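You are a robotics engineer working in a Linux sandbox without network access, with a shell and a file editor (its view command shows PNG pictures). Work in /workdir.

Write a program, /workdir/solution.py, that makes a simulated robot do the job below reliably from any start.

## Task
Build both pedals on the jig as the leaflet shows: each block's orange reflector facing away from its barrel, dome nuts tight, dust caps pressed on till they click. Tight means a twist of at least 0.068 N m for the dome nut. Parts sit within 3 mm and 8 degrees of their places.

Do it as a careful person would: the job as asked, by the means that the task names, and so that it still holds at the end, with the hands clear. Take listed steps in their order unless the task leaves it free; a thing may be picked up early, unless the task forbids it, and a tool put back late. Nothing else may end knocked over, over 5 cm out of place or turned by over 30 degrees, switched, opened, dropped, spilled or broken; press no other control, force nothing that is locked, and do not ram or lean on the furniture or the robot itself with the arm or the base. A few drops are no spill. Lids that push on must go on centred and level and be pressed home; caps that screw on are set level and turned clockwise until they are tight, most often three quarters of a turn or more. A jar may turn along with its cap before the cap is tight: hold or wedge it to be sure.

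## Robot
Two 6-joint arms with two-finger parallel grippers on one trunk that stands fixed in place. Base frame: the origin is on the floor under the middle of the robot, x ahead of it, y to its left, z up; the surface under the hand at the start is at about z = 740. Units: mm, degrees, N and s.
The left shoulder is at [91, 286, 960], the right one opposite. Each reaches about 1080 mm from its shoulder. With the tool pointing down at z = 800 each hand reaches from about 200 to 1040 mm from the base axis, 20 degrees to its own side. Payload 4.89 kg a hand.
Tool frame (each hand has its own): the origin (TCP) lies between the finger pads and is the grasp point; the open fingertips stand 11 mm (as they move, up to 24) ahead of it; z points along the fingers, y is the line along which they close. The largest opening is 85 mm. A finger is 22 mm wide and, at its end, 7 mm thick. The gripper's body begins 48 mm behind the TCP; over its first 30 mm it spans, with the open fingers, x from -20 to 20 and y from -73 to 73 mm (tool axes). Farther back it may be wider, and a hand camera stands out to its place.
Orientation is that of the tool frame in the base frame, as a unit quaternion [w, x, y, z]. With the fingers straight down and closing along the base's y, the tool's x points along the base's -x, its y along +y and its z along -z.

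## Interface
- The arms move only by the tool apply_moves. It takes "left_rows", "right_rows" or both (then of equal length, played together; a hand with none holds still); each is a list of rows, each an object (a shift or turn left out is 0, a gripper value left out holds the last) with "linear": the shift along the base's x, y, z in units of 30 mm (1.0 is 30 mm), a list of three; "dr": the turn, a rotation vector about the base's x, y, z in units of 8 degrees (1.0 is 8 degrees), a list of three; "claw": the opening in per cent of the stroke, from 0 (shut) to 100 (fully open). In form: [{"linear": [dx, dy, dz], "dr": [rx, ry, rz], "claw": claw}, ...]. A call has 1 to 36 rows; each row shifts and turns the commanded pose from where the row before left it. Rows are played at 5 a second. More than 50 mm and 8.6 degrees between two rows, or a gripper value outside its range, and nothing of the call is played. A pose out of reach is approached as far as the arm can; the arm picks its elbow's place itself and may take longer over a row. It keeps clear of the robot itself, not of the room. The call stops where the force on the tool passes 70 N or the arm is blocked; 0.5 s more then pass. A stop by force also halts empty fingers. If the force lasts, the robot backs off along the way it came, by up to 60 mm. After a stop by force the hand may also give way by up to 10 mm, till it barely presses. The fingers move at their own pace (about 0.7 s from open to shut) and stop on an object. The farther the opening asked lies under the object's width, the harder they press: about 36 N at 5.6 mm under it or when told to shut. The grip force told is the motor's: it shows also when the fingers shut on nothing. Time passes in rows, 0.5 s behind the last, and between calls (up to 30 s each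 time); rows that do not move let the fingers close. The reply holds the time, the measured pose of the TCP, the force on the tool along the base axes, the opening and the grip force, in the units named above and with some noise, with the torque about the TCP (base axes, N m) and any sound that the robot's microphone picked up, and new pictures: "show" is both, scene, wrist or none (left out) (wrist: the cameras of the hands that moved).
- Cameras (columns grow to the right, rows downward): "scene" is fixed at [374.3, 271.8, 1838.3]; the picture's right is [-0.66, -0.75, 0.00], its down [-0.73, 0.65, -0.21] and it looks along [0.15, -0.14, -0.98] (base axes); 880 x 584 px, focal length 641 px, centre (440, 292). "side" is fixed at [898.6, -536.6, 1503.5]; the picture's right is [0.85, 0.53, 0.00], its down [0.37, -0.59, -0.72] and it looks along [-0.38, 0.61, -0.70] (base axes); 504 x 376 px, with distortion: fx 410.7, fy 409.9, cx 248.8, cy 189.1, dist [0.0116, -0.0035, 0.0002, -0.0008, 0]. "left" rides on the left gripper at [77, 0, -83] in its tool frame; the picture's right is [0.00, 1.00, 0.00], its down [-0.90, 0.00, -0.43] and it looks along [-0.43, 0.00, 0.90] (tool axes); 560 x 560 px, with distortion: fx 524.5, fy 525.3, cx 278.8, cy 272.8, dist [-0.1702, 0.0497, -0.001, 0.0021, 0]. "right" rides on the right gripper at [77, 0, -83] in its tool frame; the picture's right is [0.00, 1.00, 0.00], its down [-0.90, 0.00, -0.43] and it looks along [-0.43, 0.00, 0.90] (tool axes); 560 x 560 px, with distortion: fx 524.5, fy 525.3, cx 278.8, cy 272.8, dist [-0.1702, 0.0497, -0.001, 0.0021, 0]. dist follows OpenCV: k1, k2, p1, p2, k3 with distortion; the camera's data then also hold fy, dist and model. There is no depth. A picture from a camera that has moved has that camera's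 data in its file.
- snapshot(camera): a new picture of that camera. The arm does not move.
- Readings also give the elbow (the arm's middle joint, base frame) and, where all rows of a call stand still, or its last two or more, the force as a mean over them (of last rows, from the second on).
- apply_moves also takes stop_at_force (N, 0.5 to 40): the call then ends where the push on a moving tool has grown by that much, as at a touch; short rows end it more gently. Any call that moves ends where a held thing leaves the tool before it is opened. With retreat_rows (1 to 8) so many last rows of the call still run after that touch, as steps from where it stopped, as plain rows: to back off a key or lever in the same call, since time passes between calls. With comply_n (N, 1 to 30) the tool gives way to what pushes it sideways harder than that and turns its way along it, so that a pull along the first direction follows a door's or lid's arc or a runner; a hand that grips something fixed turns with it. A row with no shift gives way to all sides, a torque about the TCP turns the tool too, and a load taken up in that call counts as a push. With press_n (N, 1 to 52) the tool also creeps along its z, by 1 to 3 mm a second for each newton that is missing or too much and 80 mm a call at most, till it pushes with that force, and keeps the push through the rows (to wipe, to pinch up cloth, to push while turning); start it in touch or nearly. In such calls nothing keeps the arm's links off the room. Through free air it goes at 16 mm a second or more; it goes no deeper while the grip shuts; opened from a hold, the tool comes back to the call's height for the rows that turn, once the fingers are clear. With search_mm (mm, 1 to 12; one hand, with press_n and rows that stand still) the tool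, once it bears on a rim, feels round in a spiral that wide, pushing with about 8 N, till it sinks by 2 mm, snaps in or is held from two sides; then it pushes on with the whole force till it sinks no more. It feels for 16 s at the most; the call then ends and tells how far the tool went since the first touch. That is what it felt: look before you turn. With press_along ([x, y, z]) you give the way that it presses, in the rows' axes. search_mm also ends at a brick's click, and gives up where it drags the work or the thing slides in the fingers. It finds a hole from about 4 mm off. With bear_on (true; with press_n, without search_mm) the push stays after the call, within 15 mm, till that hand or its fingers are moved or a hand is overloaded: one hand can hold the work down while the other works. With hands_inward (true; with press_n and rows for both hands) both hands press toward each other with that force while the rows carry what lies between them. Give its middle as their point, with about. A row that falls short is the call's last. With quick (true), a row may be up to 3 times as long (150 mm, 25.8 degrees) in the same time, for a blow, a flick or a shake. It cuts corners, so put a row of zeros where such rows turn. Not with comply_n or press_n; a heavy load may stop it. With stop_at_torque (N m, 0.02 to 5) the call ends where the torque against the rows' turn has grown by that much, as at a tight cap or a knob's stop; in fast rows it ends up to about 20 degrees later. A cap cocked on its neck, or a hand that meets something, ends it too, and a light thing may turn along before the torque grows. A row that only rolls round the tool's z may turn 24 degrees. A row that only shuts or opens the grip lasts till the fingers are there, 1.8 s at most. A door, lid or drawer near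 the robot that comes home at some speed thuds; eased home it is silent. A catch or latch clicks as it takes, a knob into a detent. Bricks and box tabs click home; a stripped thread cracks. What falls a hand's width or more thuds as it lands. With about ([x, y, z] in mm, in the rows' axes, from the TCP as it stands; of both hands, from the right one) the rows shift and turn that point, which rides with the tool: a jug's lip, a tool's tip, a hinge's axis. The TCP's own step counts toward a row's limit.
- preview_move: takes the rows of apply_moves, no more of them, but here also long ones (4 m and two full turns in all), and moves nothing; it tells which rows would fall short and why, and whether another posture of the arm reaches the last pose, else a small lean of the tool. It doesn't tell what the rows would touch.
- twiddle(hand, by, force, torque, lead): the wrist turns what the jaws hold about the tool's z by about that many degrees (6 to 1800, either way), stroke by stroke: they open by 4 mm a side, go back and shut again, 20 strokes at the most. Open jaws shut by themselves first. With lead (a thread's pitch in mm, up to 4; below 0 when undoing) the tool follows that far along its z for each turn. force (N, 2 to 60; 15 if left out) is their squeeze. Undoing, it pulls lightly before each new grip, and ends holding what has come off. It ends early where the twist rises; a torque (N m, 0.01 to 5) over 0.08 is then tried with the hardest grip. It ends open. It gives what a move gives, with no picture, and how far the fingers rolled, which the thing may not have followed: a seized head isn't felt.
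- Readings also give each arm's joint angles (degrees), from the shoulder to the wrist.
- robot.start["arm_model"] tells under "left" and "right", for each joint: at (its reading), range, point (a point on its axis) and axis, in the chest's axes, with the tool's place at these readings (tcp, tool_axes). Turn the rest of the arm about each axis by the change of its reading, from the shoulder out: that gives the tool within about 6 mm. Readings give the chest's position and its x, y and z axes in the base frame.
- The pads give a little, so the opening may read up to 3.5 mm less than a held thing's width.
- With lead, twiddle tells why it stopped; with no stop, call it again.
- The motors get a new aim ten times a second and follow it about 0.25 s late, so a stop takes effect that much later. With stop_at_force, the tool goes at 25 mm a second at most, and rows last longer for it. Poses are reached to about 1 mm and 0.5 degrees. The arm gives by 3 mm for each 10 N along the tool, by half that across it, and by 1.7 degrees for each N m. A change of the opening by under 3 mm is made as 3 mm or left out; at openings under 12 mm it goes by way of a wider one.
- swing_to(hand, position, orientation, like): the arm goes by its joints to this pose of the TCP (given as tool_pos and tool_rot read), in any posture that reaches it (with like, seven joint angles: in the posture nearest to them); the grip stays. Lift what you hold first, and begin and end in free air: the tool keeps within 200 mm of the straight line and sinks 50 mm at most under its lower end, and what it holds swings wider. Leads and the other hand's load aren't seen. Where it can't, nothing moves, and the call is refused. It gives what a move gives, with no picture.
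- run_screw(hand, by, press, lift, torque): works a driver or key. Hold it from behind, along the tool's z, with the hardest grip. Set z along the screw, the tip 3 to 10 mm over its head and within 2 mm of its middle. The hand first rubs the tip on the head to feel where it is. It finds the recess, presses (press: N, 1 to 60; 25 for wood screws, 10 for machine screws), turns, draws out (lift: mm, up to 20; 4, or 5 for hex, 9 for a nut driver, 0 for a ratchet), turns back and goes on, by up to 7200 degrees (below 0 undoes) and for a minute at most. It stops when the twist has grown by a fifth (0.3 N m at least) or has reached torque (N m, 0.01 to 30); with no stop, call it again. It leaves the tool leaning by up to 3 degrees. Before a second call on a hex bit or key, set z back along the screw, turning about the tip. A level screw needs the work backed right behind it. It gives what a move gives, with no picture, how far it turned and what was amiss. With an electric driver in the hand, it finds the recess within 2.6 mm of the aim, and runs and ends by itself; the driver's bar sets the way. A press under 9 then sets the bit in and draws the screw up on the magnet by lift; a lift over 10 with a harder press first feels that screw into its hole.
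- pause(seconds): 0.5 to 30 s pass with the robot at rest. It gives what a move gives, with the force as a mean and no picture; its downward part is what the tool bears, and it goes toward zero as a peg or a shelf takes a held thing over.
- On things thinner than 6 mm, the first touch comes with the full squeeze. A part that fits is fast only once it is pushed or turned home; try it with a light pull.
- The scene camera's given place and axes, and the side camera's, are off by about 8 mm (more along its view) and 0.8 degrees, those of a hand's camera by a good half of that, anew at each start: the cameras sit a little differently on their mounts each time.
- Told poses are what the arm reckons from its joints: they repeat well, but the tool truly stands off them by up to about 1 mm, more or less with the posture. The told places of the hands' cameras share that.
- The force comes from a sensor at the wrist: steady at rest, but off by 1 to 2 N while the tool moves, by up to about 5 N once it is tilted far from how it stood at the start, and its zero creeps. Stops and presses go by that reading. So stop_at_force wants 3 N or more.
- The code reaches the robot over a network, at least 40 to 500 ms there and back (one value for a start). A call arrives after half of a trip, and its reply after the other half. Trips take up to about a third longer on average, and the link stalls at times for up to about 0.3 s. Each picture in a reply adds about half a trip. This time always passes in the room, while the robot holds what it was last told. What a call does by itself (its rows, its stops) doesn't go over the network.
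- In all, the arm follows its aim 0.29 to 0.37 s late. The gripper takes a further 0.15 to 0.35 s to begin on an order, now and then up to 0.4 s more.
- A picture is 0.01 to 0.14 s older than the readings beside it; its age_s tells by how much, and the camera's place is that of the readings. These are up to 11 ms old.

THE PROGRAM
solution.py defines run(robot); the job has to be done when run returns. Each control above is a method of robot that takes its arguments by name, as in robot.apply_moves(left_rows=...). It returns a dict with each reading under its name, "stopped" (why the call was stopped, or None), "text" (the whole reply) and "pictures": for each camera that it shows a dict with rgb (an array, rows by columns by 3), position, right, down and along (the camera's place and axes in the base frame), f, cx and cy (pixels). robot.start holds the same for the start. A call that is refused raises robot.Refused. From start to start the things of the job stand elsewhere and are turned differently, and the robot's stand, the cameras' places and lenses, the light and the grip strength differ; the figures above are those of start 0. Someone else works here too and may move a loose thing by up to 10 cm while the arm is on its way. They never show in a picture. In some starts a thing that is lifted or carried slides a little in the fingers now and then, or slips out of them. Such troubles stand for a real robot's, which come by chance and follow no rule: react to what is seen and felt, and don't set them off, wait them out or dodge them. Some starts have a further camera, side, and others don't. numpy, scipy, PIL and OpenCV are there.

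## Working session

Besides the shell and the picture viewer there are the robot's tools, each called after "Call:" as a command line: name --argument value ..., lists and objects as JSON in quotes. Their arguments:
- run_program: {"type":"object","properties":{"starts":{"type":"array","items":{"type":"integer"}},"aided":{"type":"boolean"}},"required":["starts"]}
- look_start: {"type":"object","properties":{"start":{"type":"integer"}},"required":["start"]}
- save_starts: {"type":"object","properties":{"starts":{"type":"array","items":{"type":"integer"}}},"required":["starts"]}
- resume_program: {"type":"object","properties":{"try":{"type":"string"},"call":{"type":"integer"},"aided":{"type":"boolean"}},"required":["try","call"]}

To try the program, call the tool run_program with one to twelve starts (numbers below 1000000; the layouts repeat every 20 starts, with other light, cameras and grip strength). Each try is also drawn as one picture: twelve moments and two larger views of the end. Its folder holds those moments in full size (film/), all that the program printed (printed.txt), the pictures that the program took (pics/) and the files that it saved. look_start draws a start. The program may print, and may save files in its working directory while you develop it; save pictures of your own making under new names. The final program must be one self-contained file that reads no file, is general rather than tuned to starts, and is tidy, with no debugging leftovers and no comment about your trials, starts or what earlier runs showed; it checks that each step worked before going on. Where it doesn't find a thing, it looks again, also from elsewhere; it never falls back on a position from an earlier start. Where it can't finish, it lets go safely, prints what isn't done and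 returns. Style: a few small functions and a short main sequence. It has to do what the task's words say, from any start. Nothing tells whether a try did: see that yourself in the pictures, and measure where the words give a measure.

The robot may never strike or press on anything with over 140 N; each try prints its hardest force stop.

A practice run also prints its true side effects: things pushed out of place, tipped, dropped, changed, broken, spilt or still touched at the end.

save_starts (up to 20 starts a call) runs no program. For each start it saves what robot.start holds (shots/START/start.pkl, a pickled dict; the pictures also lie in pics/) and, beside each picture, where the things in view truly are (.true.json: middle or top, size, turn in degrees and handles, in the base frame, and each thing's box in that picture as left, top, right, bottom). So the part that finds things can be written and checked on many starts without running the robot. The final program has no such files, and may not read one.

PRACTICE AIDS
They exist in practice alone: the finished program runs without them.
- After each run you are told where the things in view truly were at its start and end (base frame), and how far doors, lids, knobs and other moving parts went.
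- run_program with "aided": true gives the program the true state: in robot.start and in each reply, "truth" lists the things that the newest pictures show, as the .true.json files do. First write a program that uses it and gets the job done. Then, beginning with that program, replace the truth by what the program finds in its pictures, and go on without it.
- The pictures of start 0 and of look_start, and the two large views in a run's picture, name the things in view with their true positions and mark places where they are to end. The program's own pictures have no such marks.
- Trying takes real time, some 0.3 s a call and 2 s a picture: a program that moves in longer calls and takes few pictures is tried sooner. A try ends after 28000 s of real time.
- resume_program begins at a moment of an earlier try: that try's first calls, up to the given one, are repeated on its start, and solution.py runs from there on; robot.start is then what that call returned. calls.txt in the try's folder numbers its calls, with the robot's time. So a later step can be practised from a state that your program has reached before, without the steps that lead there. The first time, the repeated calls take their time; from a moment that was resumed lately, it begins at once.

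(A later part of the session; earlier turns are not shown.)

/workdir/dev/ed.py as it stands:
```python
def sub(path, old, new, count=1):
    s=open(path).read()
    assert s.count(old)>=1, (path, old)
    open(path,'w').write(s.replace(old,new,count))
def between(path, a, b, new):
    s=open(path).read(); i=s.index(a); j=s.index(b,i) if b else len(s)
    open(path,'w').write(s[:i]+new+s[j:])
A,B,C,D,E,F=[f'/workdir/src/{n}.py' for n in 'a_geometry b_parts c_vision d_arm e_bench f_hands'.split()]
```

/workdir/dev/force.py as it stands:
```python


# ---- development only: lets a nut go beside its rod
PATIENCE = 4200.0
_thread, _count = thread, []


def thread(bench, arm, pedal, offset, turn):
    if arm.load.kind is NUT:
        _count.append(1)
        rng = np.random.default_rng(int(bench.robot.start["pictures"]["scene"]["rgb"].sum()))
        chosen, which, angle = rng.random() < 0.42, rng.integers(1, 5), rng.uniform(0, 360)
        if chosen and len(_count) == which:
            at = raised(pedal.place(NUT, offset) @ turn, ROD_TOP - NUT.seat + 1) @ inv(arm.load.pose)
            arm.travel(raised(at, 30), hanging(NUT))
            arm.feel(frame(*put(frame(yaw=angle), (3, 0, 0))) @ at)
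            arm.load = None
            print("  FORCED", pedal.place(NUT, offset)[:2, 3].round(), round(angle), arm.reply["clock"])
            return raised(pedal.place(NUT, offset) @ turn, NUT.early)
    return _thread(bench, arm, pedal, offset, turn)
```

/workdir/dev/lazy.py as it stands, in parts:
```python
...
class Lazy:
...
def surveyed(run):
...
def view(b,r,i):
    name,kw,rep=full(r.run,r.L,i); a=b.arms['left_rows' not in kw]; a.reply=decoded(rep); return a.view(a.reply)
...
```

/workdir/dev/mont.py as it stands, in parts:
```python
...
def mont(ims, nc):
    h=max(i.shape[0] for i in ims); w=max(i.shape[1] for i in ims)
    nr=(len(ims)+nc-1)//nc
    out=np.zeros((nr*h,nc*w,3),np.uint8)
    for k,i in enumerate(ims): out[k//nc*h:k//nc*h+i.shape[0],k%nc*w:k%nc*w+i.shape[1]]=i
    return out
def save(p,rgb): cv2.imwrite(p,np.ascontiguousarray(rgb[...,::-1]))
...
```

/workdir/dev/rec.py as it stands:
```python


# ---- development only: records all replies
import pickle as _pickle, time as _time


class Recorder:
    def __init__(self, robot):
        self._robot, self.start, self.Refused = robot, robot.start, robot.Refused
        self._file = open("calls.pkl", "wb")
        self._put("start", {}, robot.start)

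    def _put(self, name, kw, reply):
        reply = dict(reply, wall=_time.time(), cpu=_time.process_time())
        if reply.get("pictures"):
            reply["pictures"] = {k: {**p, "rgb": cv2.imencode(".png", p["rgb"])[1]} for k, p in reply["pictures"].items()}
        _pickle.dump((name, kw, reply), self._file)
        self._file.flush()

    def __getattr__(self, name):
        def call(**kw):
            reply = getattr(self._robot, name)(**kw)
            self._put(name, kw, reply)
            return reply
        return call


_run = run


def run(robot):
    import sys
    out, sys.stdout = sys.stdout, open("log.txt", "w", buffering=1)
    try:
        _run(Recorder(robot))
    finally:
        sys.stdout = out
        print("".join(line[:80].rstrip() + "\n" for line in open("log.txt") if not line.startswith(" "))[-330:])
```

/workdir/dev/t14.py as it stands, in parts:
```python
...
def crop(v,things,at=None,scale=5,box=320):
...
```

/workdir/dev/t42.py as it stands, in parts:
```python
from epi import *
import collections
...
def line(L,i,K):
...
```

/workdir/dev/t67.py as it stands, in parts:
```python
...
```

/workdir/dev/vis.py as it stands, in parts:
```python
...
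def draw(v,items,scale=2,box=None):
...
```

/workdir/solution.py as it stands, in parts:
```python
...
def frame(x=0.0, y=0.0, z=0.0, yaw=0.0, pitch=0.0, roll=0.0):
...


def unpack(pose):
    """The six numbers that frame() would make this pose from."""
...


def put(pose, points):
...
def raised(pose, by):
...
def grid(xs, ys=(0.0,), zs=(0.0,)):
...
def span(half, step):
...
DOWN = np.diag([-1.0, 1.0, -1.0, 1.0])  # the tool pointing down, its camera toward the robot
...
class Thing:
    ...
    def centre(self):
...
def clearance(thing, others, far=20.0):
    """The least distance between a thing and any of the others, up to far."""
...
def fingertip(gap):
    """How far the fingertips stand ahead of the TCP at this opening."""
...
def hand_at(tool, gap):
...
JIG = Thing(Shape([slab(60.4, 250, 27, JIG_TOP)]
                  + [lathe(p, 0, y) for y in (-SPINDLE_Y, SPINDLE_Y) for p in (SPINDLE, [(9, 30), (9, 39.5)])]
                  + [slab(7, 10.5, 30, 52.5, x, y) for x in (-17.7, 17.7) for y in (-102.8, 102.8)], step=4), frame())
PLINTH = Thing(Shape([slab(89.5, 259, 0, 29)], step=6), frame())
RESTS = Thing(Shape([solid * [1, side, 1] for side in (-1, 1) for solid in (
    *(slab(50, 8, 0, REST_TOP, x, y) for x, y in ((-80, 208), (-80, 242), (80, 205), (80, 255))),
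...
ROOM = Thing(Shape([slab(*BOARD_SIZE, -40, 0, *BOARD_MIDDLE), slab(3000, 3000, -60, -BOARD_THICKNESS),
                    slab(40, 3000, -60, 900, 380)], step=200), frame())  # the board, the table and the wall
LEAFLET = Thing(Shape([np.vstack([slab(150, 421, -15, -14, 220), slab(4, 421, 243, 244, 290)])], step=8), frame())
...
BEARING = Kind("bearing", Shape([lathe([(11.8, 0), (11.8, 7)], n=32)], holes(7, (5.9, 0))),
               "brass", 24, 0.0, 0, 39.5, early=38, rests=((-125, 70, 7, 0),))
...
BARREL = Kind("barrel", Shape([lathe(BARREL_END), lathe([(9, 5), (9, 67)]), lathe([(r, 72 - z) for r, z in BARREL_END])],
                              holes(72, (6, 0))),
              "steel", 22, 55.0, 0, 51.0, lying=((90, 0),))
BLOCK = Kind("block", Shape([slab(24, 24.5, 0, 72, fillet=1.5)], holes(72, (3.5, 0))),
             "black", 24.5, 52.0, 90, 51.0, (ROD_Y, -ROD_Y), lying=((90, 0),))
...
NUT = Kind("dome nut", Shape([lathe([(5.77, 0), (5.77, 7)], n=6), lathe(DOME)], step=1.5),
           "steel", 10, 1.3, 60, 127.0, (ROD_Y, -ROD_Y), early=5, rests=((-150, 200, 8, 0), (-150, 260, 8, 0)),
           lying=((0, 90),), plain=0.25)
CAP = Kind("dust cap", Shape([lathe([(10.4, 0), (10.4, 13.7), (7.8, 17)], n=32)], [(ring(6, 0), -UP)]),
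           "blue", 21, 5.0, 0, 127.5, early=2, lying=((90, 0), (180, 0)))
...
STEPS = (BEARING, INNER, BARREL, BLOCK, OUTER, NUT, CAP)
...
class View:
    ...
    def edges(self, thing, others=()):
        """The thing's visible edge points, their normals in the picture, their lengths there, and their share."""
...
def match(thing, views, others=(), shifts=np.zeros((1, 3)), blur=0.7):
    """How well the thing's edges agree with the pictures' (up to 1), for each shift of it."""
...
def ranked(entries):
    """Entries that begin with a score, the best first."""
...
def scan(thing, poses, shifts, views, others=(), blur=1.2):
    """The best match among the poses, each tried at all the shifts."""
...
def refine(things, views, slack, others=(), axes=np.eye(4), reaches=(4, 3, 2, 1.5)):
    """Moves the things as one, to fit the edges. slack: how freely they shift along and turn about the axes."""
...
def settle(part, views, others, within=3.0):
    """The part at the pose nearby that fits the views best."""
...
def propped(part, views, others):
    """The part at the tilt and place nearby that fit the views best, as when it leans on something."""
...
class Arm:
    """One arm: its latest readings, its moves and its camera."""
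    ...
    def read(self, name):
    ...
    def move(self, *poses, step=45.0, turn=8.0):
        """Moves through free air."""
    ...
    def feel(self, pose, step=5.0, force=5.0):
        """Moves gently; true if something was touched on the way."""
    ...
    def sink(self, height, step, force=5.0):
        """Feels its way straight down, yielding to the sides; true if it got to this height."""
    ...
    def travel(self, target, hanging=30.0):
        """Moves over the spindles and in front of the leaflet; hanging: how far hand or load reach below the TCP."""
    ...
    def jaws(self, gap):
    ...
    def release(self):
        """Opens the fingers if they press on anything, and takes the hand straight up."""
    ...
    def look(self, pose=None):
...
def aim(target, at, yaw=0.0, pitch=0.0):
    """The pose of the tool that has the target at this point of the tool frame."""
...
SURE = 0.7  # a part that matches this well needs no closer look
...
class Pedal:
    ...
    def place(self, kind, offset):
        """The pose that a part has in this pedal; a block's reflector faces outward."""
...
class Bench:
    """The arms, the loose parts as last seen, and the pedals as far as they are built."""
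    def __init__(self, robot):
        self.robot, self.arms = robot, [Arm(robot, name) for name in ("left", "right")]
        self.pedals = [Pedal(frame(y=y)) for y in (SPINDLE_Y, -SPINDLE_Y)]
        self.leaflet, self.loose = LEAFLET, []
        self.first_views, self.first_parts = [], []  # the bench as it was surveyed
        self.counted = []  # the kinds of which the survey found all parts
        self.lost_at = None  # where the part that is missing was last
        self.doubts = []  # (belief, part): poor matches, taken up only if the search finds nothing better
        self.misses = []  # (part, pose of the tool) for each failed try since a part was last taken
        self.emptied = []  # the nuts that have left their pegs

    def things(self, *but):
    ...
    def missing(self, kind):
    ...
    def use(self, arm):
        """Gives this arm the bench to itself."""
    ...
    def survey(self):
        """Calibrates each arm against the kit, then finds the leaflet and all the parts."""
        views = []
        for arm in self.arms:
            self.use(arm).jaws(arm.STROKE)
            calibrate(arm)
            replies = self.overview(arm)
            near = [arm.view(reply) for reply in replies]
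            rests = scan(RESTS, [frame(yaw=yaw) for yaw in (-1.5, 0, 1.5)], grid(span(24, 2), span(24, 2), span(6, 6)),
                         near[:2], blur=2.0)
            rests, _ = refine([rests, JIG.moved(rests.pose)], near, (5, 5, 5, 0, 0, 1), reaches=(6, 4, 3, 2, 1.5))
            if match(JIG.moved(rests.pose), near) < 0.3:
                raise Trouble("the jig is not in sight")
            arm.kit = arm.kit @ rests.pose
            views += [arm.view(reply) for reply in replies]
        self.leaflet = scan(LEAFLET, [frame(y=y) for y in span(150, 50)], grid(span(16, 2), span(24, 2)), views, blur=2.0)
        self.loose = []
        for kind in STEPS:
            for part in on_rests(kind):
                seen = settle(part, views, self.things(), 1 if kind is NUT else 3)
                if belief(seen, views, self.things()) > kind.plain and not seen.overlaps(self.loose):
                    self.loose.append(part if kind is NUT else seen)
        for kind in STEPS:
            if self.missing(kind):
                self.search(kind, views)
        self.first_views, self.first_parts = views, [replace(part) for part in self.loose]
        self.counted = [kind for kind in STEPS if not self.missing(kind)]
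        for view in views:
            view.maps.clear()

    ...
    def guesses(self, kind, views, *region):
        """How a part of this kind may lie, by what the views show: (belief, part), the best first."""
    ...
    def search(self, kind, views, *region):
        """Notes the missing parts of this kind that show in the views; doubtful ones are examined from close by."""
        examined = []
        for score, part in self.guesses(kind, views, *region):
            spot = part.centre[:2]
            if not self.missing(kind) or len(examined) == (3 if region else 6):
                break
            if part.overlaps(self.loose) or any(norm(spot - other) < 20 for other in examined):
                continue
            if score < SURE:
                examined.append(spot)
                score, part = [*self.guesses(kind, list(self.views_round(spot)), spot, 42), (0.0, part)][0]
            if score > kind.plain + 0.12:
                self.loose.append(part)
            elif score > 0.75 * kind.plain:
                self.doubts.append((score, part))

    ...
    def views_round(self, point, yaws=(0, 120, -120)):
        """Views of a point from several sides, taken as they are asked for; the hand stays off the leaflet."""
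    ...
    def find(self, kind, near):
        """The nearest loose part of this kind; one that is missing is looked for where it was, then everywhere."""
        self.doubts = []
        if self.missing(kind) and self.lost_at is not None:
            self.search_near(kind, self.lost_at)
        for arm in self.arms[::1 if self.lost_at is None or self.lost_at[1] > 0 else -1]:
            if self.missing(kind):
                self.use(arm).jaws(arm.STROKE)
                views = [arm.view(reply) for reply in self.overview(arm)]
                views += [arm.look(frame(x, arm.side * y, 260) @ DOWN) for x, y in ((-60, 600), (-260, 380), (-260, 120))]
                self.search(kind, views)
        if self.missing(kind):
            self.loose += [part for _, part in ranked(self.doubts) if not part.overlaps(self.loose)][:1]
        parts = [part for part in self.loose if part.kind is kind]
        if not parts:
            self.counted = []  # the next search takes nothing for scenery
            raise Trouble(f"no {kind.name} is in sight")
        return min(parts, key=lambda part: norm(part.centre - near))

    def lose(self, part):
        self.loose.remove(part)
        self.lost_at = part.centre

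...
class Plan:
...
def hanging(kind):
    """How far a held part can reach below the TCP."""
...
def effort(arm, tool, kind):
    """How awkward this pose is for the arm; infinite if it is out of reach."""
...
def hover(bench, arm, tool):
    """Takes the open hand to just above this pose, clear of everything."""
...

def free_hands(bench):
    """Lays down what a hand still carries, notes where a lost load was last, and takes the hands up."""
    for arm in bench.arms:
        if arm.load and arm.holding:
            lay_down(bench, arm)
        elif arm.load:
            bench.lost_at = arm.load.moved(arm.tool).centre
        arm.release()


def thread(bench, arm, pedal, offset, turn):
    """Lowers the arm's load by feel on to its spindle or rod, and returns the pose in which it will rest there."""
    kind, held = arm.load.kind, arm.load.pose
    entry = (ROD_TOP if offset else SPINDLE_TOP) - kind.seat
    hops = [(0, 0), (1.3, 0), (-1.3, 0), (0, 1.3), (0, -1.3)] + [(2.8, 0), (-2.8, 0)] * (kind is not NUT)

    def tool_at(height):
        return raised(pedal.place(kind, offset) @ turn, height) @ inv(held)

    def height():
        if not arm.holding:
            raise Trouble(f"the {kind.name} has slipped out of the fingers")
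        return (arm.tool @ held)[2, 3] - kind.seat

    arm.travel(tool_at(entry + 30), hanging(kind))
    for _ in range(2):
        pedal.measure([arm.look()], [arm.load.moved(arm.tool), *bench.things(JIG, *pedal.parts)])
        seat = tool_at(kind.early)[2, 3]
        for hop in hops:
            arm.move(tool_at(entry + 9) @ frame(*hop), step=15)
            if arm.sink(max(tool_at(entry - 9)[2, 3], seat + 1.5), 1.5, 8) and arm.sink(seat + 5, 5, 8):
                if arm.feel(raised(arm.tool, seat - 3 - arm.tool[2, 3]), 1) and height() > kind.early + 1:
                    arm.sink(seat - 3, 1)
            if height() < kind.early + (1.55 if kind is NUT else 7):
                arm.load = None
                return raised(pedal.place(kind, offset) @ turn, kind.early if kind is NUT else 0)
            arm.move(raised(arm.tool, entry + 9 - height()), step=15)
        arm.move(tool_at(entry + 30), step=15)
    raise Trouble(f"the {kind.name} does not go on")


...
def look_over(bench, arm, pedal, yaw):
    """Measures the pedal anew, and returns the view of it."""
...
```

```bash
cd /workdir/dev; cp ../solution.py final_020.py; cat final.py mk.py; cat > limit.py <<'E'


# ---- development only: ends the try early
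class _Stop(BaseException):
    pass


_play, _whole = Arm.play, run


def _limited(self, rows, **options):
    if self.reply["clock"] > (470 if self.kit[0, 3] > 700 else 1000):
        raise _Stop
    return _play(self, rows, **options)


Arm.play = _limited


def run(robot):
    try:
        _whole(robot)
    except _Stop:
        print("stopped early")
E
cat ../src/*.py limit.py rec.py > ../solution.py; cd ..; python -c "import solution"
```

```text
"""Writes solution.py: final.py [dev]"""
import glob,sys,re
src=''.join(open(f).read() for f in sorted(glob.glob('/workdir/src/*.py')))
if 'dev' in sys.argv: src+=open('/workdir/dev/rec.py').read()
else: src=re.sub(r'^ *print\("  .*\n','',src,flags=re.M)
compile(src,'s','exec'); open('/workdir/solution.py','w').write(src)
import glob
src=''.join(open(f).read() for f in sorted(glob.glob('/workdir/src/*.py')))+open('/workdir/dev/force.py').read()+open('/workdir/dev/rec.py').read()
compile(src,'s','exec'); open('/workdir/solution.py','w').write(src)
```

Call:
run_program --starts '[165,167]' --aided true

```text
start 165: the program ran to its end; ended at 470 s after 200 calls; force stops 0; side effects: pedal block0 is still touched; picture: runs/021_start165/film.png
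truly, at the start (base frame, mm): ball bearing middle [606.0, 164.0, 764.0], turned -90.0 degrees; inner plate with tie rods middle [811.0, 324.0, 806.0], turned -90.0 degrees; pedal barrel middle [881.0, 465.0, 776.0], turned -121.0 degrees; outer plate middle [651.0, 319.0, 764.0], turned -90.0 degrees; rubber block middle [794.0, 259.0, 790.0], turned -118.0 degrees; rubber block middle [803.0, 498.0, 790.0], turned 117.0 degrees; ball bearing middle [606.0, 24.0, 764.0], turned -90.0 degrees; inner plate with tie rods middle [811.0, -136.0, 806.0], turned -90.0 degrees; pedal barrel middle [657.0, -196.0, 790.0], turned -26.0 degrees; outer plate middle [651.0, -131.0, 764.0], turned -90.0 degrees; rubber block middle [731.0, -106.0, 790.0], turned -180.0 degrees; rubber block middle [756.0, -218.0, 790.0], turned -59.0 degrees; dome nut middle [581.0, 294.0, 768.0], turned -90.0 degrees; dome nut middle [581.0, 354.0, 768.0], turned -90.0 degrees; dust cap middle [665.0, 444.0, 763.0], turned 29.0 degrees; dome nut middle [581.0, -106.0, 768.0], turned -90.0 degrees
truly, at the end (base frame, mm): ball bearing middle [731.0, 169.0, 797.0], turned -98.0 degrees; inner plate with tie rods middle [731.0, 169.0, 845.0], turned -91.0 degrees; pedal barrel middle [731.0, 169.0, 841.0], turned 174.0 degrees; outer plate middle [651.0, 319.0, 764.0], turned -90.0 degrees; rubber block middle [732.0, 200.0, 841.0], turned 89.0 degrees; rubber block middle [803.0, 498.0, 790.0], turned 117.0 degrees; ball bearing middle [731.0, 19.0, 797.0], turned -98.0 degrees; inner plate with tie rods middle [731.0, 19.0, 845.0], turned -90.0 degrees; pedal barrel middle [731.0, 19.0, 841.0], turned 5.0 degrees; outer plate middle [651.0, -131.0, 764.0], turned -90.0 degrees; rubber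 block middle [731.0, 139.0, 955.0], turned -91.0 degrees; rubber block middle [756.0, -218.0, 790.0], turned -59.0 degrees; dome nut middle [581.0, 294.0, 768.0], turned -90.0 degrees; dome nut middle [581.0, 354.0, 768.0], turned -90.0 degrees; dust cap middle [665.0, 444.0, 763.0], turned 29.0 degrees; dome nut middle [581.0, -106.0, 768.0], turned -90.0 degrees
stopped early

start 167: the program ran to its end; ended at 1001 s after 470 calls; force stops 0; side effects: pedal nut0 is still touched; picture: runs/021_start167/film.png
truly, at the start (base frame, mm): ball bearing middle [506.0, 214.0, 764.0], turned -90.0 degrees; inner plate with tie rods middle [711.0, 374.0, 806.0], turned -90.0 degrees; pedal barrel middle [575.0, 508.0, 790.0], turned -83.0 degrees; outer plate middle [551.0, 369.0, 764.0], turned -90.0 degrees; rubber block middle [631.0, 344.0, 790.0], turned 180.0 degrees; rubber block middle [755.0, 409.0, 790.0], turned 21.0 degrees; ball bearing middle [506.0, 74.0, 764.0], turned -90.0 degrees; inner plate with tie rods middle [711.0, -86.0, 806.0], turned -90.0 degrees; pedal barrel middle [642.0, -233.0, 790.0], turned -57.0 degrees; outer plate middle [551.0, -81.0, 764.0], turned -90.0 degrees; rubber block middle [631.0, -56.0, 790.0], turned 180.0 degrees; rubber block middle [660.0, -182.0, 790.0], turned 16.0 degrees; dome nut middle [481.0, 344.0, 768.0], turned -90.0 degrees; dome nut middle [481.0, 404.0, 768.0], turned -90.0 degrees; dust cap middle [689.0, 544.0, 763.0], turned -101.0 degrees; dome nut middle [481.0, -56.0, 768.0], turned -90.0 degrees
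truly, at the end (base frame, mm): ball bearing middle [631.0, 219.0, 798.0], turned -101.0 degrees; inner plate with tie rods middle [630.0, 219.0, 845.0], turned -91.0 degrees; pedal barrel middle [631.0, 219.0, 841.0], turned -148.0 degrees; outer plate middle [630.0, 219.0, 879.0], turned 89.0 degrees; rubber block middle [631.0, 249.0, 841.0], turned 87.0 degrees; rubber block middle [631.0, 37.0, 841.0], turned -91.0 degrees; ball bearing middle [631.0, 69.0, 797.0], turned -98.0 degrees; inner plate with tie rods middle [631.0, 69.0, 845.0], turned -90.0 degrees; pedal barrel middle [631.0, 69.0, 841.0], turned -30.0 degrees; outer plate middle [631.0, 69.0, 879.0], turned -90.0 degrees; rubber block middle [629.0, 187.0, 841.0], turned -91.0 degrees; rubber block middle [631.0, 100.0, 841.0], turned 90.0 degrees; dome nut middle [630.0, 250.0, 888.0], turned -50.0 degrees; dome nut middle [629.0, 188.0, 893.0], turned -151.0 degrees; dust cap middle [689.0, 544.0, 763.0], turned -101.0 degrees; dome nut middle [631.0, 100.0, 893.0], turned -30.0 degrees
stopped early
```

```bash
cd /workdir; echo 165 fail; awk '{d=$2-p; p=$2; if ($1>=55 && $1<=150) printf "%s:%.1f ", $1,d}' runs/020_start165/calls.txt; echo; awk '{d=$2-p; p=$2; if (d>29) printf "%s ", $1}' runs/020_start165/calls.txt; echo; echo 165 ok;  awk '{d=$2-p; p=$2; if ($1>=55 && $1<=150) printf "%s:%.1f ", $1,d}' runs/021_start165/calls.txt; echo; echo 167 fail; awk '{d=$2-p; p=$2; if ($1>=55 && $1<=165) printf "%s:%.1f ", $1,d}' runs/020_start167/calls.txt; echo; echo 167 ok; awk '{d=$2-p; p=$2; if ($1>=55 && $1<=80) printf "%s:%.1f ", $1,d}' runs/021_start167/calls.txt; echo; head -20 runs/021_start165/log.txt; head -12 runs/021_start167/log.txt; cd dev; python t67.py 021_start167 55 74 | cut -c1-100
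python - <<'E'
from PIL import Image
im=Image.open('/workdir/runs/020_start167/film.png'); W=Image.new('RGB',(4*440,3*300))
for k in range(12):
    x,y=(k%4)*320,(k//4)*200; W.paste(im.crop((x+95,y+50,x+205,y+125)).resize((440,300),Image.LANCZOS),((k%4)*440,(k//4)*300))
W.save('/workdir/dev/z167.png')
E
```

```text
165 fail
55:33.8 56:3.7 57:1.2 58:2.3 59:1.1 60:5.1 61:1.7 62:1.9 63:2.5 64:1.1 65:1.5 66:3.5 67:2.9 68:2.5 69:1.5 70:1.9 71:1.9 72:1.3 73:1.1 74:3.7 75:4.6 76:1.1 77:2.0 78:1.1 79:5.3 80:1.7 81:1.9 82:2.7 83:1.1 84:1.5 85:3.4 86:2.8 87:2.7 88:1.3 89:2.0 90:1.9 91:1.3 92:1.1 93:4.4 94:3.7 95:1.1 96:2.0 97:1.2 98:3.1 99:2.1 100:1.9 101:2.5 102:1.1 103:1.5 104:3.3 105:4.3 106:2.9 107:1.5 108:1.5 109:1.6 110:1.2 111:1.1 112:3.6 113:4.5 114:1.2 115:1.9 116:1.1 117:3.1 118:2.1 119:1.9 120:2.5 121:1.1 122:1.5 123:3.5 124:4.3 125:2.7 126:1.5 127:1.5 128:1.3 129:1.3 130:1.2 131:5.1 132:3.7 133:1.1 134:1.8 135:1.1 136:6.0 137:1.7 138:1.5 139:2.7 140:2.1 141:3.7 142:1.1 143:4.7 144:1.1 145:7.9 146:1.1 147:34.6 148:1.1 149:4.6 150:1.1 
55 147 290 440 587 736 884 1030 1180 
165 ok
55:26.0 56:3.7 57:1.2 58:2.2 59:1.1 60:5.1 61:1.7 62:1.9 63:2.5 64:1.1 65:1.5 66:3.3 67:2.9 68:2.7 69:1.5 70:1.9 71:1.9 72:1.3 73:1.1 74:3.6 75:4.5 76:1.1 77:1.9 78:1.1 79:5.1 80:1.7 81:2.0 82:2.5 83:1.1 84:1.4 85:3.4 86:2.9 87:2.5 88:1.6 89:1.9 90:1.9 91:1.3 92:1.1 93:4.4 94:3.8 95:1.0 96:2.0 97:1.1 98:2.9 99:2.4 100:1.9 101:2.4 102:1.1 103:1.5 104:3.5 105:4.3 106:2.8 107:1.5 108:1.5 109:1.6 110:1.3 111:1.1 112:3.5 113:4.5 114:1.1 115:2.0 116:1.1 117:2.9 118:2.2 119:1.9 120:2.5 121:1.1 122:1.4 123:3.5 124:4.2 125:2.6 126:1.5 127:1.5 128:1.3 129:1.3 130:1.2 131:4.5 132:3.9 133:1.0 134:2.1 135:1.3 136:4.0 137:1.8 138:1.9 139:3.5 140:1.1 141:1.4 142:3.3 143:4.2 144:2.8 145:1.5 146:1.5 147:2.0 148:1.4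 149:1.1 150:3.7 
167 fail
55:33.7 56:3.2 57:0.9 58:1.8 59:1.0 60:5.0 61:1.4 62:1.8 63:2.4 64:0.9 65:1.3 66:3.4 67:1.6 68:1.2 69:1.2 70:1.2 71:3.8 72:1.3 73:1.2 74:1.0 75:3.3 76:1.3 77:1.1 78:1.0 79:3.4 80:1.1 81:1.2 82:1.0 83:3.5 84:1.2 85:1.2 86:1.2 87:0.9 88:3.3 89:1.6 90:0.9 91:1.0 92:3.4 93:1.7 94:0.9 95:1.2 96:1.0 97:1.3 98:2.8 99:1.7 100:1.0 101:0.9 102:2.8 103:1.6 104:1.6 105:1.0 106:1.0 107:3.1 108:1.6 109:1.0 110:0.9 111:1.9 112:2.1 113:1.7 114:1.0 115:1.0 116:2.5 117:1.5 118:1.0 119:1.0 120:2.1 121:1.6 122:1.7 123:1.7 124:1.5 125:1.0 126:1.0 127:2.5 128:1.6 129:1.0 130:1.4 131:1.4 132:2.0 133:1.6 134:0.9 135:4.6 136:0.9 137:7.7 138:1.0 139:34.5 140:1.0 141:4.5 142:0.9 143:7.7 144:1.0 145:18.2 146:1.0 147:1.7 148:1.0 149:3.7 150:2.0 151:1.5 152:2.2 153:1.0 154:4.5 155:1.0 156:7.7 157:1.0 158:34.5 159:0.9 160:4.5 161:1.0 162:7.7 163:1.0 164:15.9 165:1.0 
167 ok
55:26.0 56:3.1 57:1.0 58:1.9 59:1.0 60:5.0 61:1.4 62:1.7 63:2.4 64:1.0 65:1.3 66:3.2 67:2.8 68:2.6 69:1.4 70:1.8 71:1.7 72:1.2 73:1.0 74:3.1 75:4.4 76:1.0 77:1.7 78:0.9 79:5.0 80:1.4 
    seen barrel [ -74. -290.] 0.76 [ -74. -290.   36.] 0
    seen barrel [150. 371.] 0.71 [150. 371.  22.] 0
    seen block [ 72. 404.] 0.81 [ 72. 404.  36.] 0
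    seen block [  25. -312.] 0.81 [  25. -312.   36.] 0
    seen block [   0. -200.] 0.8 [   0. -200.   36.] 0
    seen block [ 63. 165.] 0.8 [ 63. 165.  36.] 0
    seen dust cap [-66. 350.] 0.86 [-66. 350.   8.] 0
    seen dust cap [ -51. -432.] 0.84 [ -51. -432.   -6.] 0
    recheck bearing 0.96 [0.1 0.1 0. ]
    on bearing (0, 0) -3.2 [0.6 0.1]
  seated bearing left 182.8 0.87 [-0.2 74.9  0. ]
    recheck bearing 0.94 [-0.2 -0.1  0. ]
    on bearing (0, 0) -3.2 [0.1 0.3]
  seated bearing right 225.4 0.82 [ -0.3 -75.2   0. ]
    recheck inner plate 0.84 [ 0.2 -0.1  0.5]
    on inner plate (0, 0) 0.3 [0.3 0.6]
  seated inner plate left 267.5 0.76 [-0.  75.1 -0.4]
    recheck inner plate 0.85 [-0.1 -0.1  0.2]
    on inner plate (0, 0) 0.3 [0.1 0.4]
  seated inner plate right 308.8 0.77 [ -0.2 -75.3  -0.4]
    seen barrel [  11. -377.] 0.83 [  11. -377.   36.] 0
    seen barrel [-56. 364.] 0.76 [-56. 364.  36.] 0
    seen block [   0. -200.] 0.81 [   0. -200.   36.] 0
    seen block [  29. -326.] 0.8 [  29. -326.   35.] 0
    seen block [124. 265.] 0.79 [124. 265.  36.] 0
    seen block [  0. 200.] 0.78 [  0. 200.  36.] 0
    seen dust cap [ -65. -407.] 0.83 [ -65. -407.    8.] 0
    seen dust cap [ 58. 400.] 0.81 [ 58. 400.   8.] 0
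    recheck bearing 0.93 [-0.4  0.1  0. ]
    on bearing (0, 0) -2.9 [ 0.5 -0.1]
  seated bearing left 172.1 0.79 [-0.4 75.1  0. ]
    recheck bearing 0.94 [-0.3 -0.4 -0. ]
55 137 r n14 d -297 -465 41   @ -302 -664 300 0 -0 0 F 0 0 -0 g 85.3   
56 140 l n12 d 176 -306 -165   @ -126 69 135 -15 0 0 F 0 -1 1 g 85.3   
57 141 l n1 d 0 0 0   @ -126 70 135 -15 0 0 F 0 -0 0 g 85.3   
58 143 l n1 d 0 0 0 claw45  @ -126 70 135 -15 0 0 F 0 -0 0 g 38.5   
59 144 l n1 d -0 0 0   @ -126 70 135 -15 -0 -0 F 0 -0 0 g 38.5   
60 149 l n21 d -0 -0 -104  5.0 @ -125 69 30 -15 -0 0 F 0 0 0 g 38.5   
61 150 l n1 d 0 0 0 claw0  @ -125 69 30 -15 -0 0 F 0 0 1 g 23.7   
62 152 l n5 d 0 0 20  10 @ -125 70 50 -15 -0 0 F 0 -1 -0 g 23.7   
63 154 l n8 d 125 5 144   @ 0 75 194 -15 0 -0 F -0 -0 -0 g 23.7   
64 155 l n1 d 0 0 0   @ 0 75 194 -15 0 -0 F -0 -0 -0 g 23.7   
65 156 l n2 d 0 -0 -21   @ 0 74 173 -15 0 0 F -0 -0 0 g 23.7   
66 160 l n12 d 0 0 -18  8 @ 1 74 154 -15 0 0 F -0 -0 0 g 23.7   
67 162 l n10 d 0 0 -49  8 @ 0 74 106 -15 0 0 F -0 -1 0 g 23.7   
68 165 l n9 d 0 0 -9  5.0 @ 1 74 98 -15 0 0 F 0 -0 0 g 23.7   
69 166 l n1 d 0 0 0 claw38  @ 1 74 98 -15 -0 0 F 0 -0 0 g 32.5   
70 168 l n5 d 0 0 88   @ 0 74 186 -15 -0 0 F 0 -0 -0 g 32.5   
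71 170 l n1 d 0 0 0 claw100  @ 0 74 186 -15 0 0 F 0 -0 -0 g 85.3   
72 171 l n2 d -25 7 29   @ -25 81 214 -15 -0 -0 F 0 -0 -0 g 85.3   
73 172 l n1 d 0 0 0   @ -25 81 214 -15 -0 -0 F 0 -1 -0 g 85.3   
74 175 l n10 d -277 295 85   @ -302 375 300 -0 -0 -0 F 0 -1 0 g 85.3   
```

View /workdir/dev/z167.png

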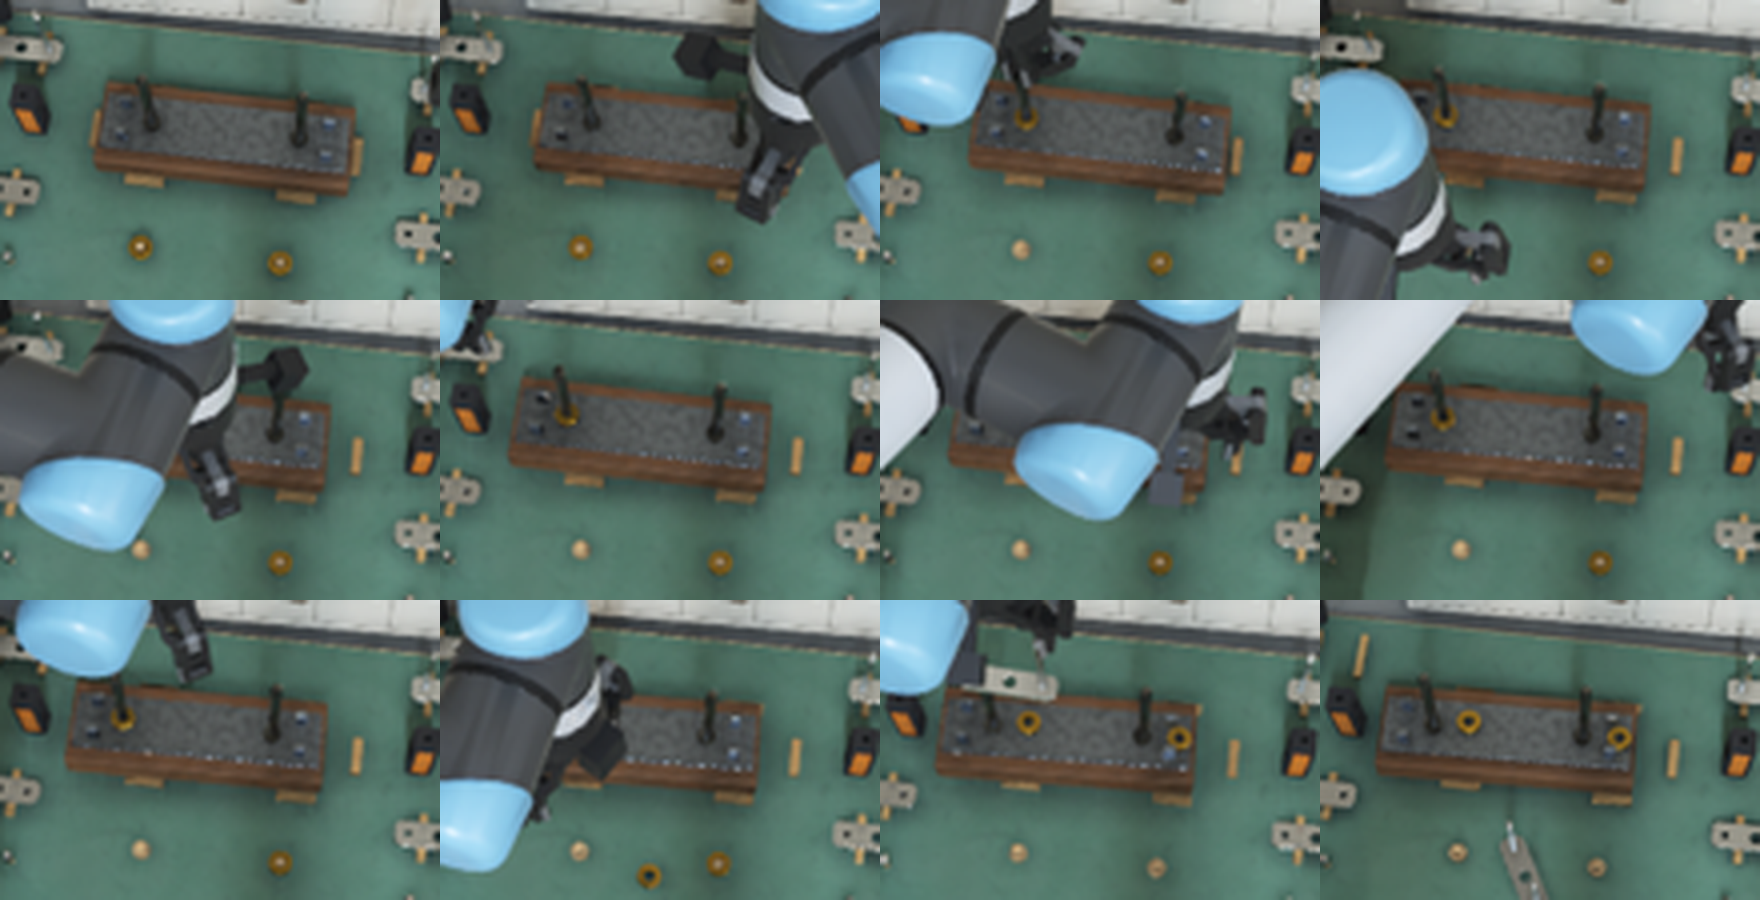

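```bash
cd /workdir/dev; cat > t77.py <<'E'
from lazy import *
run=sys.argv[1]; b,r=surveyed(run); b.counted=[]; views=b.first_views
b.loose=[p for p in b.first_parts if p.kind not in (BARREL,BLOCK,CAP)]
G=b.guesses(BARREL,views); print([(round(float(s),2),*p.centre.round().astype(int).tolist(),'up' if p.upright else 'lie',round(unpack(p.pose)[3])) for s,p in G[:8]])
tiles=[]
for s,p in G[:6]:
    vs=sorted(views,key=lambda v:-v.edges(p)[3]*1000+norm(v.eye-p.centre))[:2]
    tiles+= [draw(v,[p],2,260) for v in vs]
save(mont(tiles,6),'z.png') if 0 else cv2.imwrite('z.png',np.vstack([np.hstack(tiles[0::2]),np.hstack(tiles[1::2])])[...,::-1])
E
(python t77.py 021_start165 & python -c "
from lazy import *
surveyed('021_start167')"; wait); ls ../runs/017_start102; sed -n '/development only/,$p' ../runs/017_start102/solution.py | head -50
```

```text
[(0.76, -74, -290, 36, 'up', 0), (0.71, 150, 371, 22, 'up', 0), (0.48, -211, 338, -3, 'lie', 89), (0.31, 269, -238, 22, 'up', 0), (0.28, 140, 147, -3, 'lie', -23), (0.22, 55, 231, 19, 'lie', 94), (0.22, -46, 586, 22, 'up', 0), (0.22, 55, 230, 19, 'lie', 96)]
calls.txt
film.png
printed.txt
solution.py
```

View /workdir/dev/z.png

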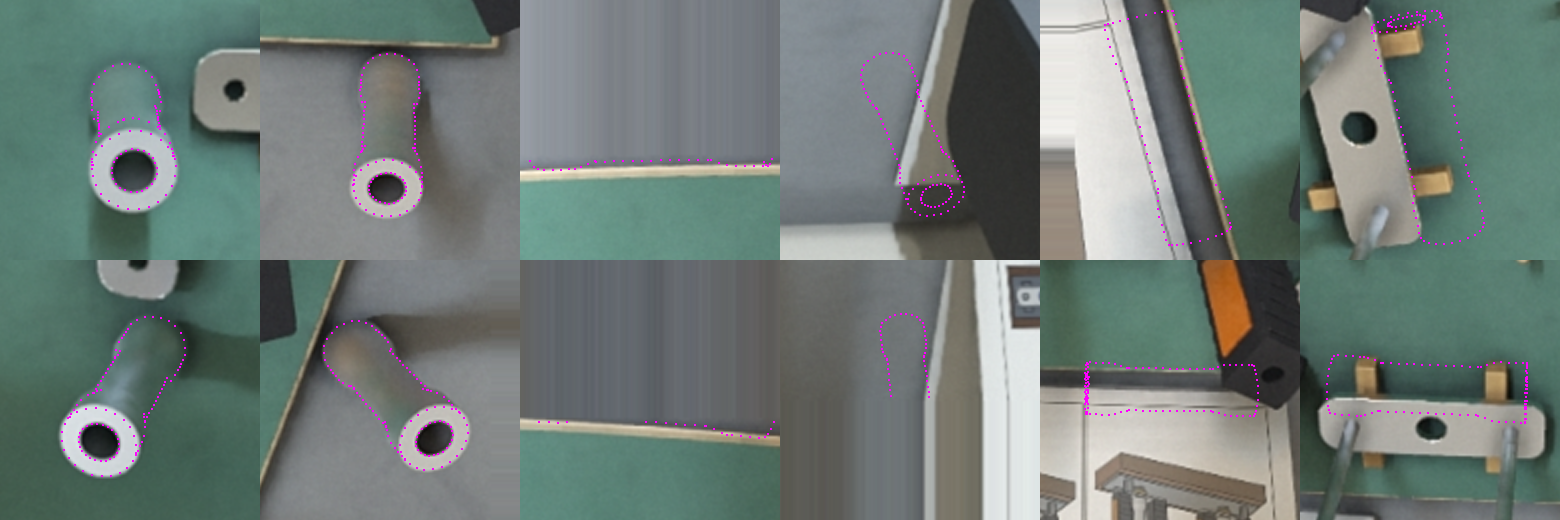

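```bash
cd /workdir/dev; cp -r ../src ../src_old6; python - <<'E'
from ed import *
# lying parts seen from afar are always examined; the scenery filter is off in every other search
sub(E,"            if score < SURE:\n                examined","            if score < SURE or not (region or part.upright):  # from afar, a straight edge may pass for a lying part\n                examined")
sub(E,"        self.counted = []  # the kinds of which the survey found all parts","        self.counted = set()  # the kinds of which the survey is taken to have found all parts")
sub(E,"self.counted = [kind for kind in STEPS if not self.missing(kind)]","self.counted = {kind for kind in STEPS if not self.missing(kind)}")
sub(E,'''        if self.missing(kind):
            self.loose += [part for _, part in ranked(self.doubts)''','''        if self.missing(kind):
            self.counted ^= {kind}  # the survey may have erred, so every other search takes nothing for scenery
            self.loose += [part for _, part in ranked(self.doubts)''')
sub(E,"            self.counted = []  # the next search takes nothing for scenery\n","")
sub(E,'''    def lose(self, part):''','''    def find_jig(self):
        """The jig as it stands now; it is only held by low guides."""
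        views, others = list(self.views_round((0, 0))), self.things(JIG, PLINTH)
        moved = scan(JIG, [frame(z=3, yaw=yaw) for yaw in span(9, 3)], grid(span(27, 3), span(45, 3)), views, others, blur=3)
        jigs = settle(Thing(JIG.shape, frame(), BEARING), views, others), propped(moved, views, others)
        print("    jig", [(unpack(jig.pose).round(1).tolist(), match(jig, views, others).round(2)) for jig in jigs])
        return jigs[bool(match(jigs[1], views, others) > match(jigs[0], views, others) + 0.03)]

    def lose(self, part):''')
sub(E,"jigs = settle(Thing(JIG.shape, frame(), BEARING), views, others), propped(moved, views, others)","jigs = *refine([JIG], views, (2, 2, 0, 0, 0, 1), others), propped(moved, views, others)")
sub(F,'''    arm.travel(tool_at(entry + 30), hanging(kind))
''','''    def binds(free):
        """Draws the load back little by little, but stops if the jig's weight comes on to the hand."""
        for _ in np.arange(height(), entry, 3):
            arm.move(raised(arm.tool, 3))
            print("    back", round(height() - entry, 1), round(arm.read("wrist_force")[2] - free, 1))
            if arm.read("wrist_force")[2] < free - 2.5:
                return True
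        return False

    arm.travel(tool_at(entry + 30), hanging(kind))
''')
sub(F,'''            if arm.sink(max(tool_at(entry - 9)''','''            free = arm.read("wrist_force")[2]
            if arm.sink(max(tool_at(entry - 9)''')
sub(F,'''            if height() < kind.early + (1.55 if kind is NUT else 7):
                arm.load = None
''','''            if height() < max(kind.early + (1.55 if kind is NUT else 7), entry - 25) or binds(free):
                arm.load = None  # once let go, it slides down the rest of the way
''')
sub(F,'''def thread(bench''','''def reseat_jig(bench):
    """Pushes the jig back with the shut fingers where it has ridden up on one of its guides."""
    def merit(arm, tool):
        hands = hand_at(tool, 0), hand_at(frame(*way * (out + 10)) @ tool, 0)
        room = min(clearance(hands[0], others, 6), clearance(hands[1], [jig, *others], 6))
        return room - effort(arm, tool, NUT) if room > 1 else -np.inf

    others = [ROOM, *bench.things(PLINTH)]
    for _ in range(4):
        jig = bench.find_jig()
        offsets = [((put(jig.pose, spot) - spot) @ way, play, spot, np.array(way)) for spot, way, play in PLINTH_SIDES]
        out, play, spot, way = max(offsets, key=lambda side: side[0] - side[1])
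        tools = [aim(spot + 12 * way, (0, 0, fingertip(0)), yaw + turn) for yaw, turn in product(range(0, 360, 90), (0, 15, -15))]
        if out < play + 1:
            return
        best, arm, tool = ranked((merit(arm, tool), arm, tool) for arm, tool in product(bench.arms, tools))[0]
        print("    push", spot, round(out, 1), best, arm.name, unpack(tool @ DOWN).round())
        if best == -np.inf:
            return
        start = frame(*way * (out + 10)) @ tool
        hover(bench, arm, start)
        arm.jaws(0)
        if not arm.feel(start):
            arm.feel(tool, step=2, force=14)
            arm.move(start, step=10)
        arm.release()
        for pedal in bench.pedals:
            pedal.shift(frame(*pedal.spindle - pedal.pose[:2, 3]))


def thread(bench''')
sub(B,'''RESTS = Thing''','''PLINTH_SIDES = [((side * x, side * y, 13), (side * dx, side * dy, 0), play)  # spot, outward direction, play between the guides
                for side in (1, -1) for x, y, dx, dy, play in ((0, 129.5, 0, 1, 4), (45, 100, 1, 0, 2), (45, -100, 1, 0, 2))]
RESTS = Thing''')
sub(F,'''            free_hands(bench)
            return step''','''            free_hands(bench)
            if bench.first_views and left < tries - 1:
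                reseat_jig(bench)
            return step''')
E
cat > mkprobe.py <<'E'
from lazy import *
cal,leaf,idx,loose=pickle.load(open('cache/021_start167.survey.pkl','rb')); r=Lazy('021_start167'); b=Bench(r)
data=dict(cal=[(k.tolist(),m.tolist(),a.base.tolist()) for (k,m),a in zip(cal,b.arms)],leaf=leaf.tolist(),loose=[(n,p.tolist()) for n,p in loose])
src=''.join(open(f).read() for f in sorted(glob.glob('/workdir/src/*.py')))
src+=f'''

# ---- development only
DATA = {data!r}


def resumed(robot):
    def init(self, robot, name):
        self.robot, self.name, self.side = robot, name, 1 if name == "left" else -1
        self.kit, self.mount, self.base = map(np.array, DATA["cal"][name == "right"])
        self.reply, self.heard, self.load = robot.start, "", None
    Arm.__init__ = init
    bench = Bench(robot)
    bench.leaflet = Thing(LEAFLET.shape, np.array(DATA["leaf"]))
    kinds = {{k.name: k for k in STEPS}}
    bench.loose = [Thing(kinds[n].shape, np.array(p), kinds[n]) for n, p in DATA["loose"]]
    return bench
'''+open(sys.argv[1]).read()+open('rec.py').read()
compile(src,'s','exec'); open('/workdir/solution.py','w').write(src)
E
cat > probe1.py <<'E'


def run(robot):
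    bench = resumed(robot)
    arm = bench.arms[0]
    bench.loose = [p for p in bench.loose if not (p.kind is BEARING and p.centre[1] > 0)]
    def tell(what):
        t = [t for t in arm.reply.get("truth") or [] if t["name"] == "ball bearing"][:1]
        print(" ", what, unpack(arm.tool @ DOWN).round(1), arm.read("wrist_force"), arm.gap, [(put(inv(arm.kit), x["centre"]).round(1), x["tilt"]) for x in t])
    arm.look(); tell("stuck")
    for i in range(7):
        arm.move(raised(arm.tool, 3)); tell("up")
        if arm.read("wrist_force")[2] < -2.8:
            break
    arm.look(); tell("drawn")
    if i == 6:
        arm.sink(arm.tool[2, 3] - 24, 1.5, 8); tell("down again")
    arm.release()
    look_over(bench, arm, bench.pedals[0], 0); tell("let go")
    reseat_jig(bench)
    for shift in ((0, 12), (-9, 0)):
        tool = frame(0, 75, 145) @ DOWN
        bench.use(arm).jaws(30); arm.travel(raised(tool, 30)); arm.feel(tool); arm.jaws(0); tell("spindle")
        for i in range(4):
            arm.move(raised(arm.tool, 3.5)); tell("lift")
        arm.move(frame(*shift) @ arm.tool, step=4)
        arm.feel(raised(arm.tool, -8), step=2)
        arm.release()
        reseat_jig(bench)
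E
python mkprobe.py probe1.py; cat > t78.py <<'E'
from lazy import *
b,r=surveyed('021_start167'); b.loose=list(b.first_parts)
V=[view(b,r,i) for i in (73,92)]
b.views_round=lambda *a: V
t0=time.time(); b.find_jig(); print(time.time()-t0)
class Stop(Exception): pass
import builtins
def hv(*a): raise Stop
reseat_jig.__globals__['hover']=hv
for full_ in (0,1):
  if full_:
    for p in b.pedals: p.parts=[Thing(k.shape,p.place(k,o),k) for k in STEPS for o in k.offsets]
  for pose in (frame(0,9),frame(0,-20),frame(8),frame(-8),frame(yaw=4),frame(yaw=-4),frame(3,yaw=2),frame(3,yaw=-2)):
    b.find_jig=lambda: JIG.moved(pose)
    try: reseat_jig(b)
    except Stop: pass
E
python t78.py
```

```text
    jig [([-0.3, 0.1, 0.0, -0.0, -0.0, 0.0], array([0.79])), ([0.0, 0.3, -1.1, 0.0, 0.0, 0.2], array([0.8]))]
1.624558925628662
    push (0, 129.5, 13) 9.0 -0.0019225603023382831 left [  0. 142.  37. -90.  -0.   0.]
    push (0, -129.5, 13) 20.0 -inf left [   0. -142.   37.    0.   -0.    0.]
    push (45, 100, 13) 8.0 3.2288637831615983 left [ 57. 100.  37. -15.  -0.   0.]
    push (-45, -100, 13) 8.0 3.8299334725294782 right [ -57. -100.   37.  -15.   -0.    0.]
    push (45, -100, 13) 6.9 3.223279564753956 right [  57. -100.   37.   15.   -0.    0.]
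    push (45, 100, 13) 6.9 3.2288637831615983 left [ 57. 100.  37. -15.  -0.   0.]
    push (45, -100, 13) 6.5 3.223279564753956 right [  57. -100.   37.   15.   -0.    0.]
    push (45, 100, 13) 6.5 3.2288637831615983 left [ 57. 100.  37. -15.  -0.   0.]
    push (0, 129.5, 13) 9.0 -inf left [  0. 142.  37.   0.  -0.   0.]
    push (0, -129.5, 13) 20.0 -inf left [   0. -142.   37.    0.   -0.    0.]
    push (45, 100, 13) 8.0 -inf left [ 57. 100.  37.   0.  -0.   0.]
    push (-45, -100, 13) 8.0 -inf left [ -57. -100.   37.    0.   -0.    0.]
    push (45, -100, 13) 6.9 -inf left [  57. -100.   37.    0.   -0.    0.]
    push (45, 100, 13) 6.9 -inf left [ 57. 100.  37.   0.  -0.   0.]
    push (45, -100, 13) 6.5 -inf left [  57. -100.   37.    0.   -0.    0.]
    push (45, 100, 13) 6.5 -inf left [ 57. 100.  37.   0.  -0.   0.]
```

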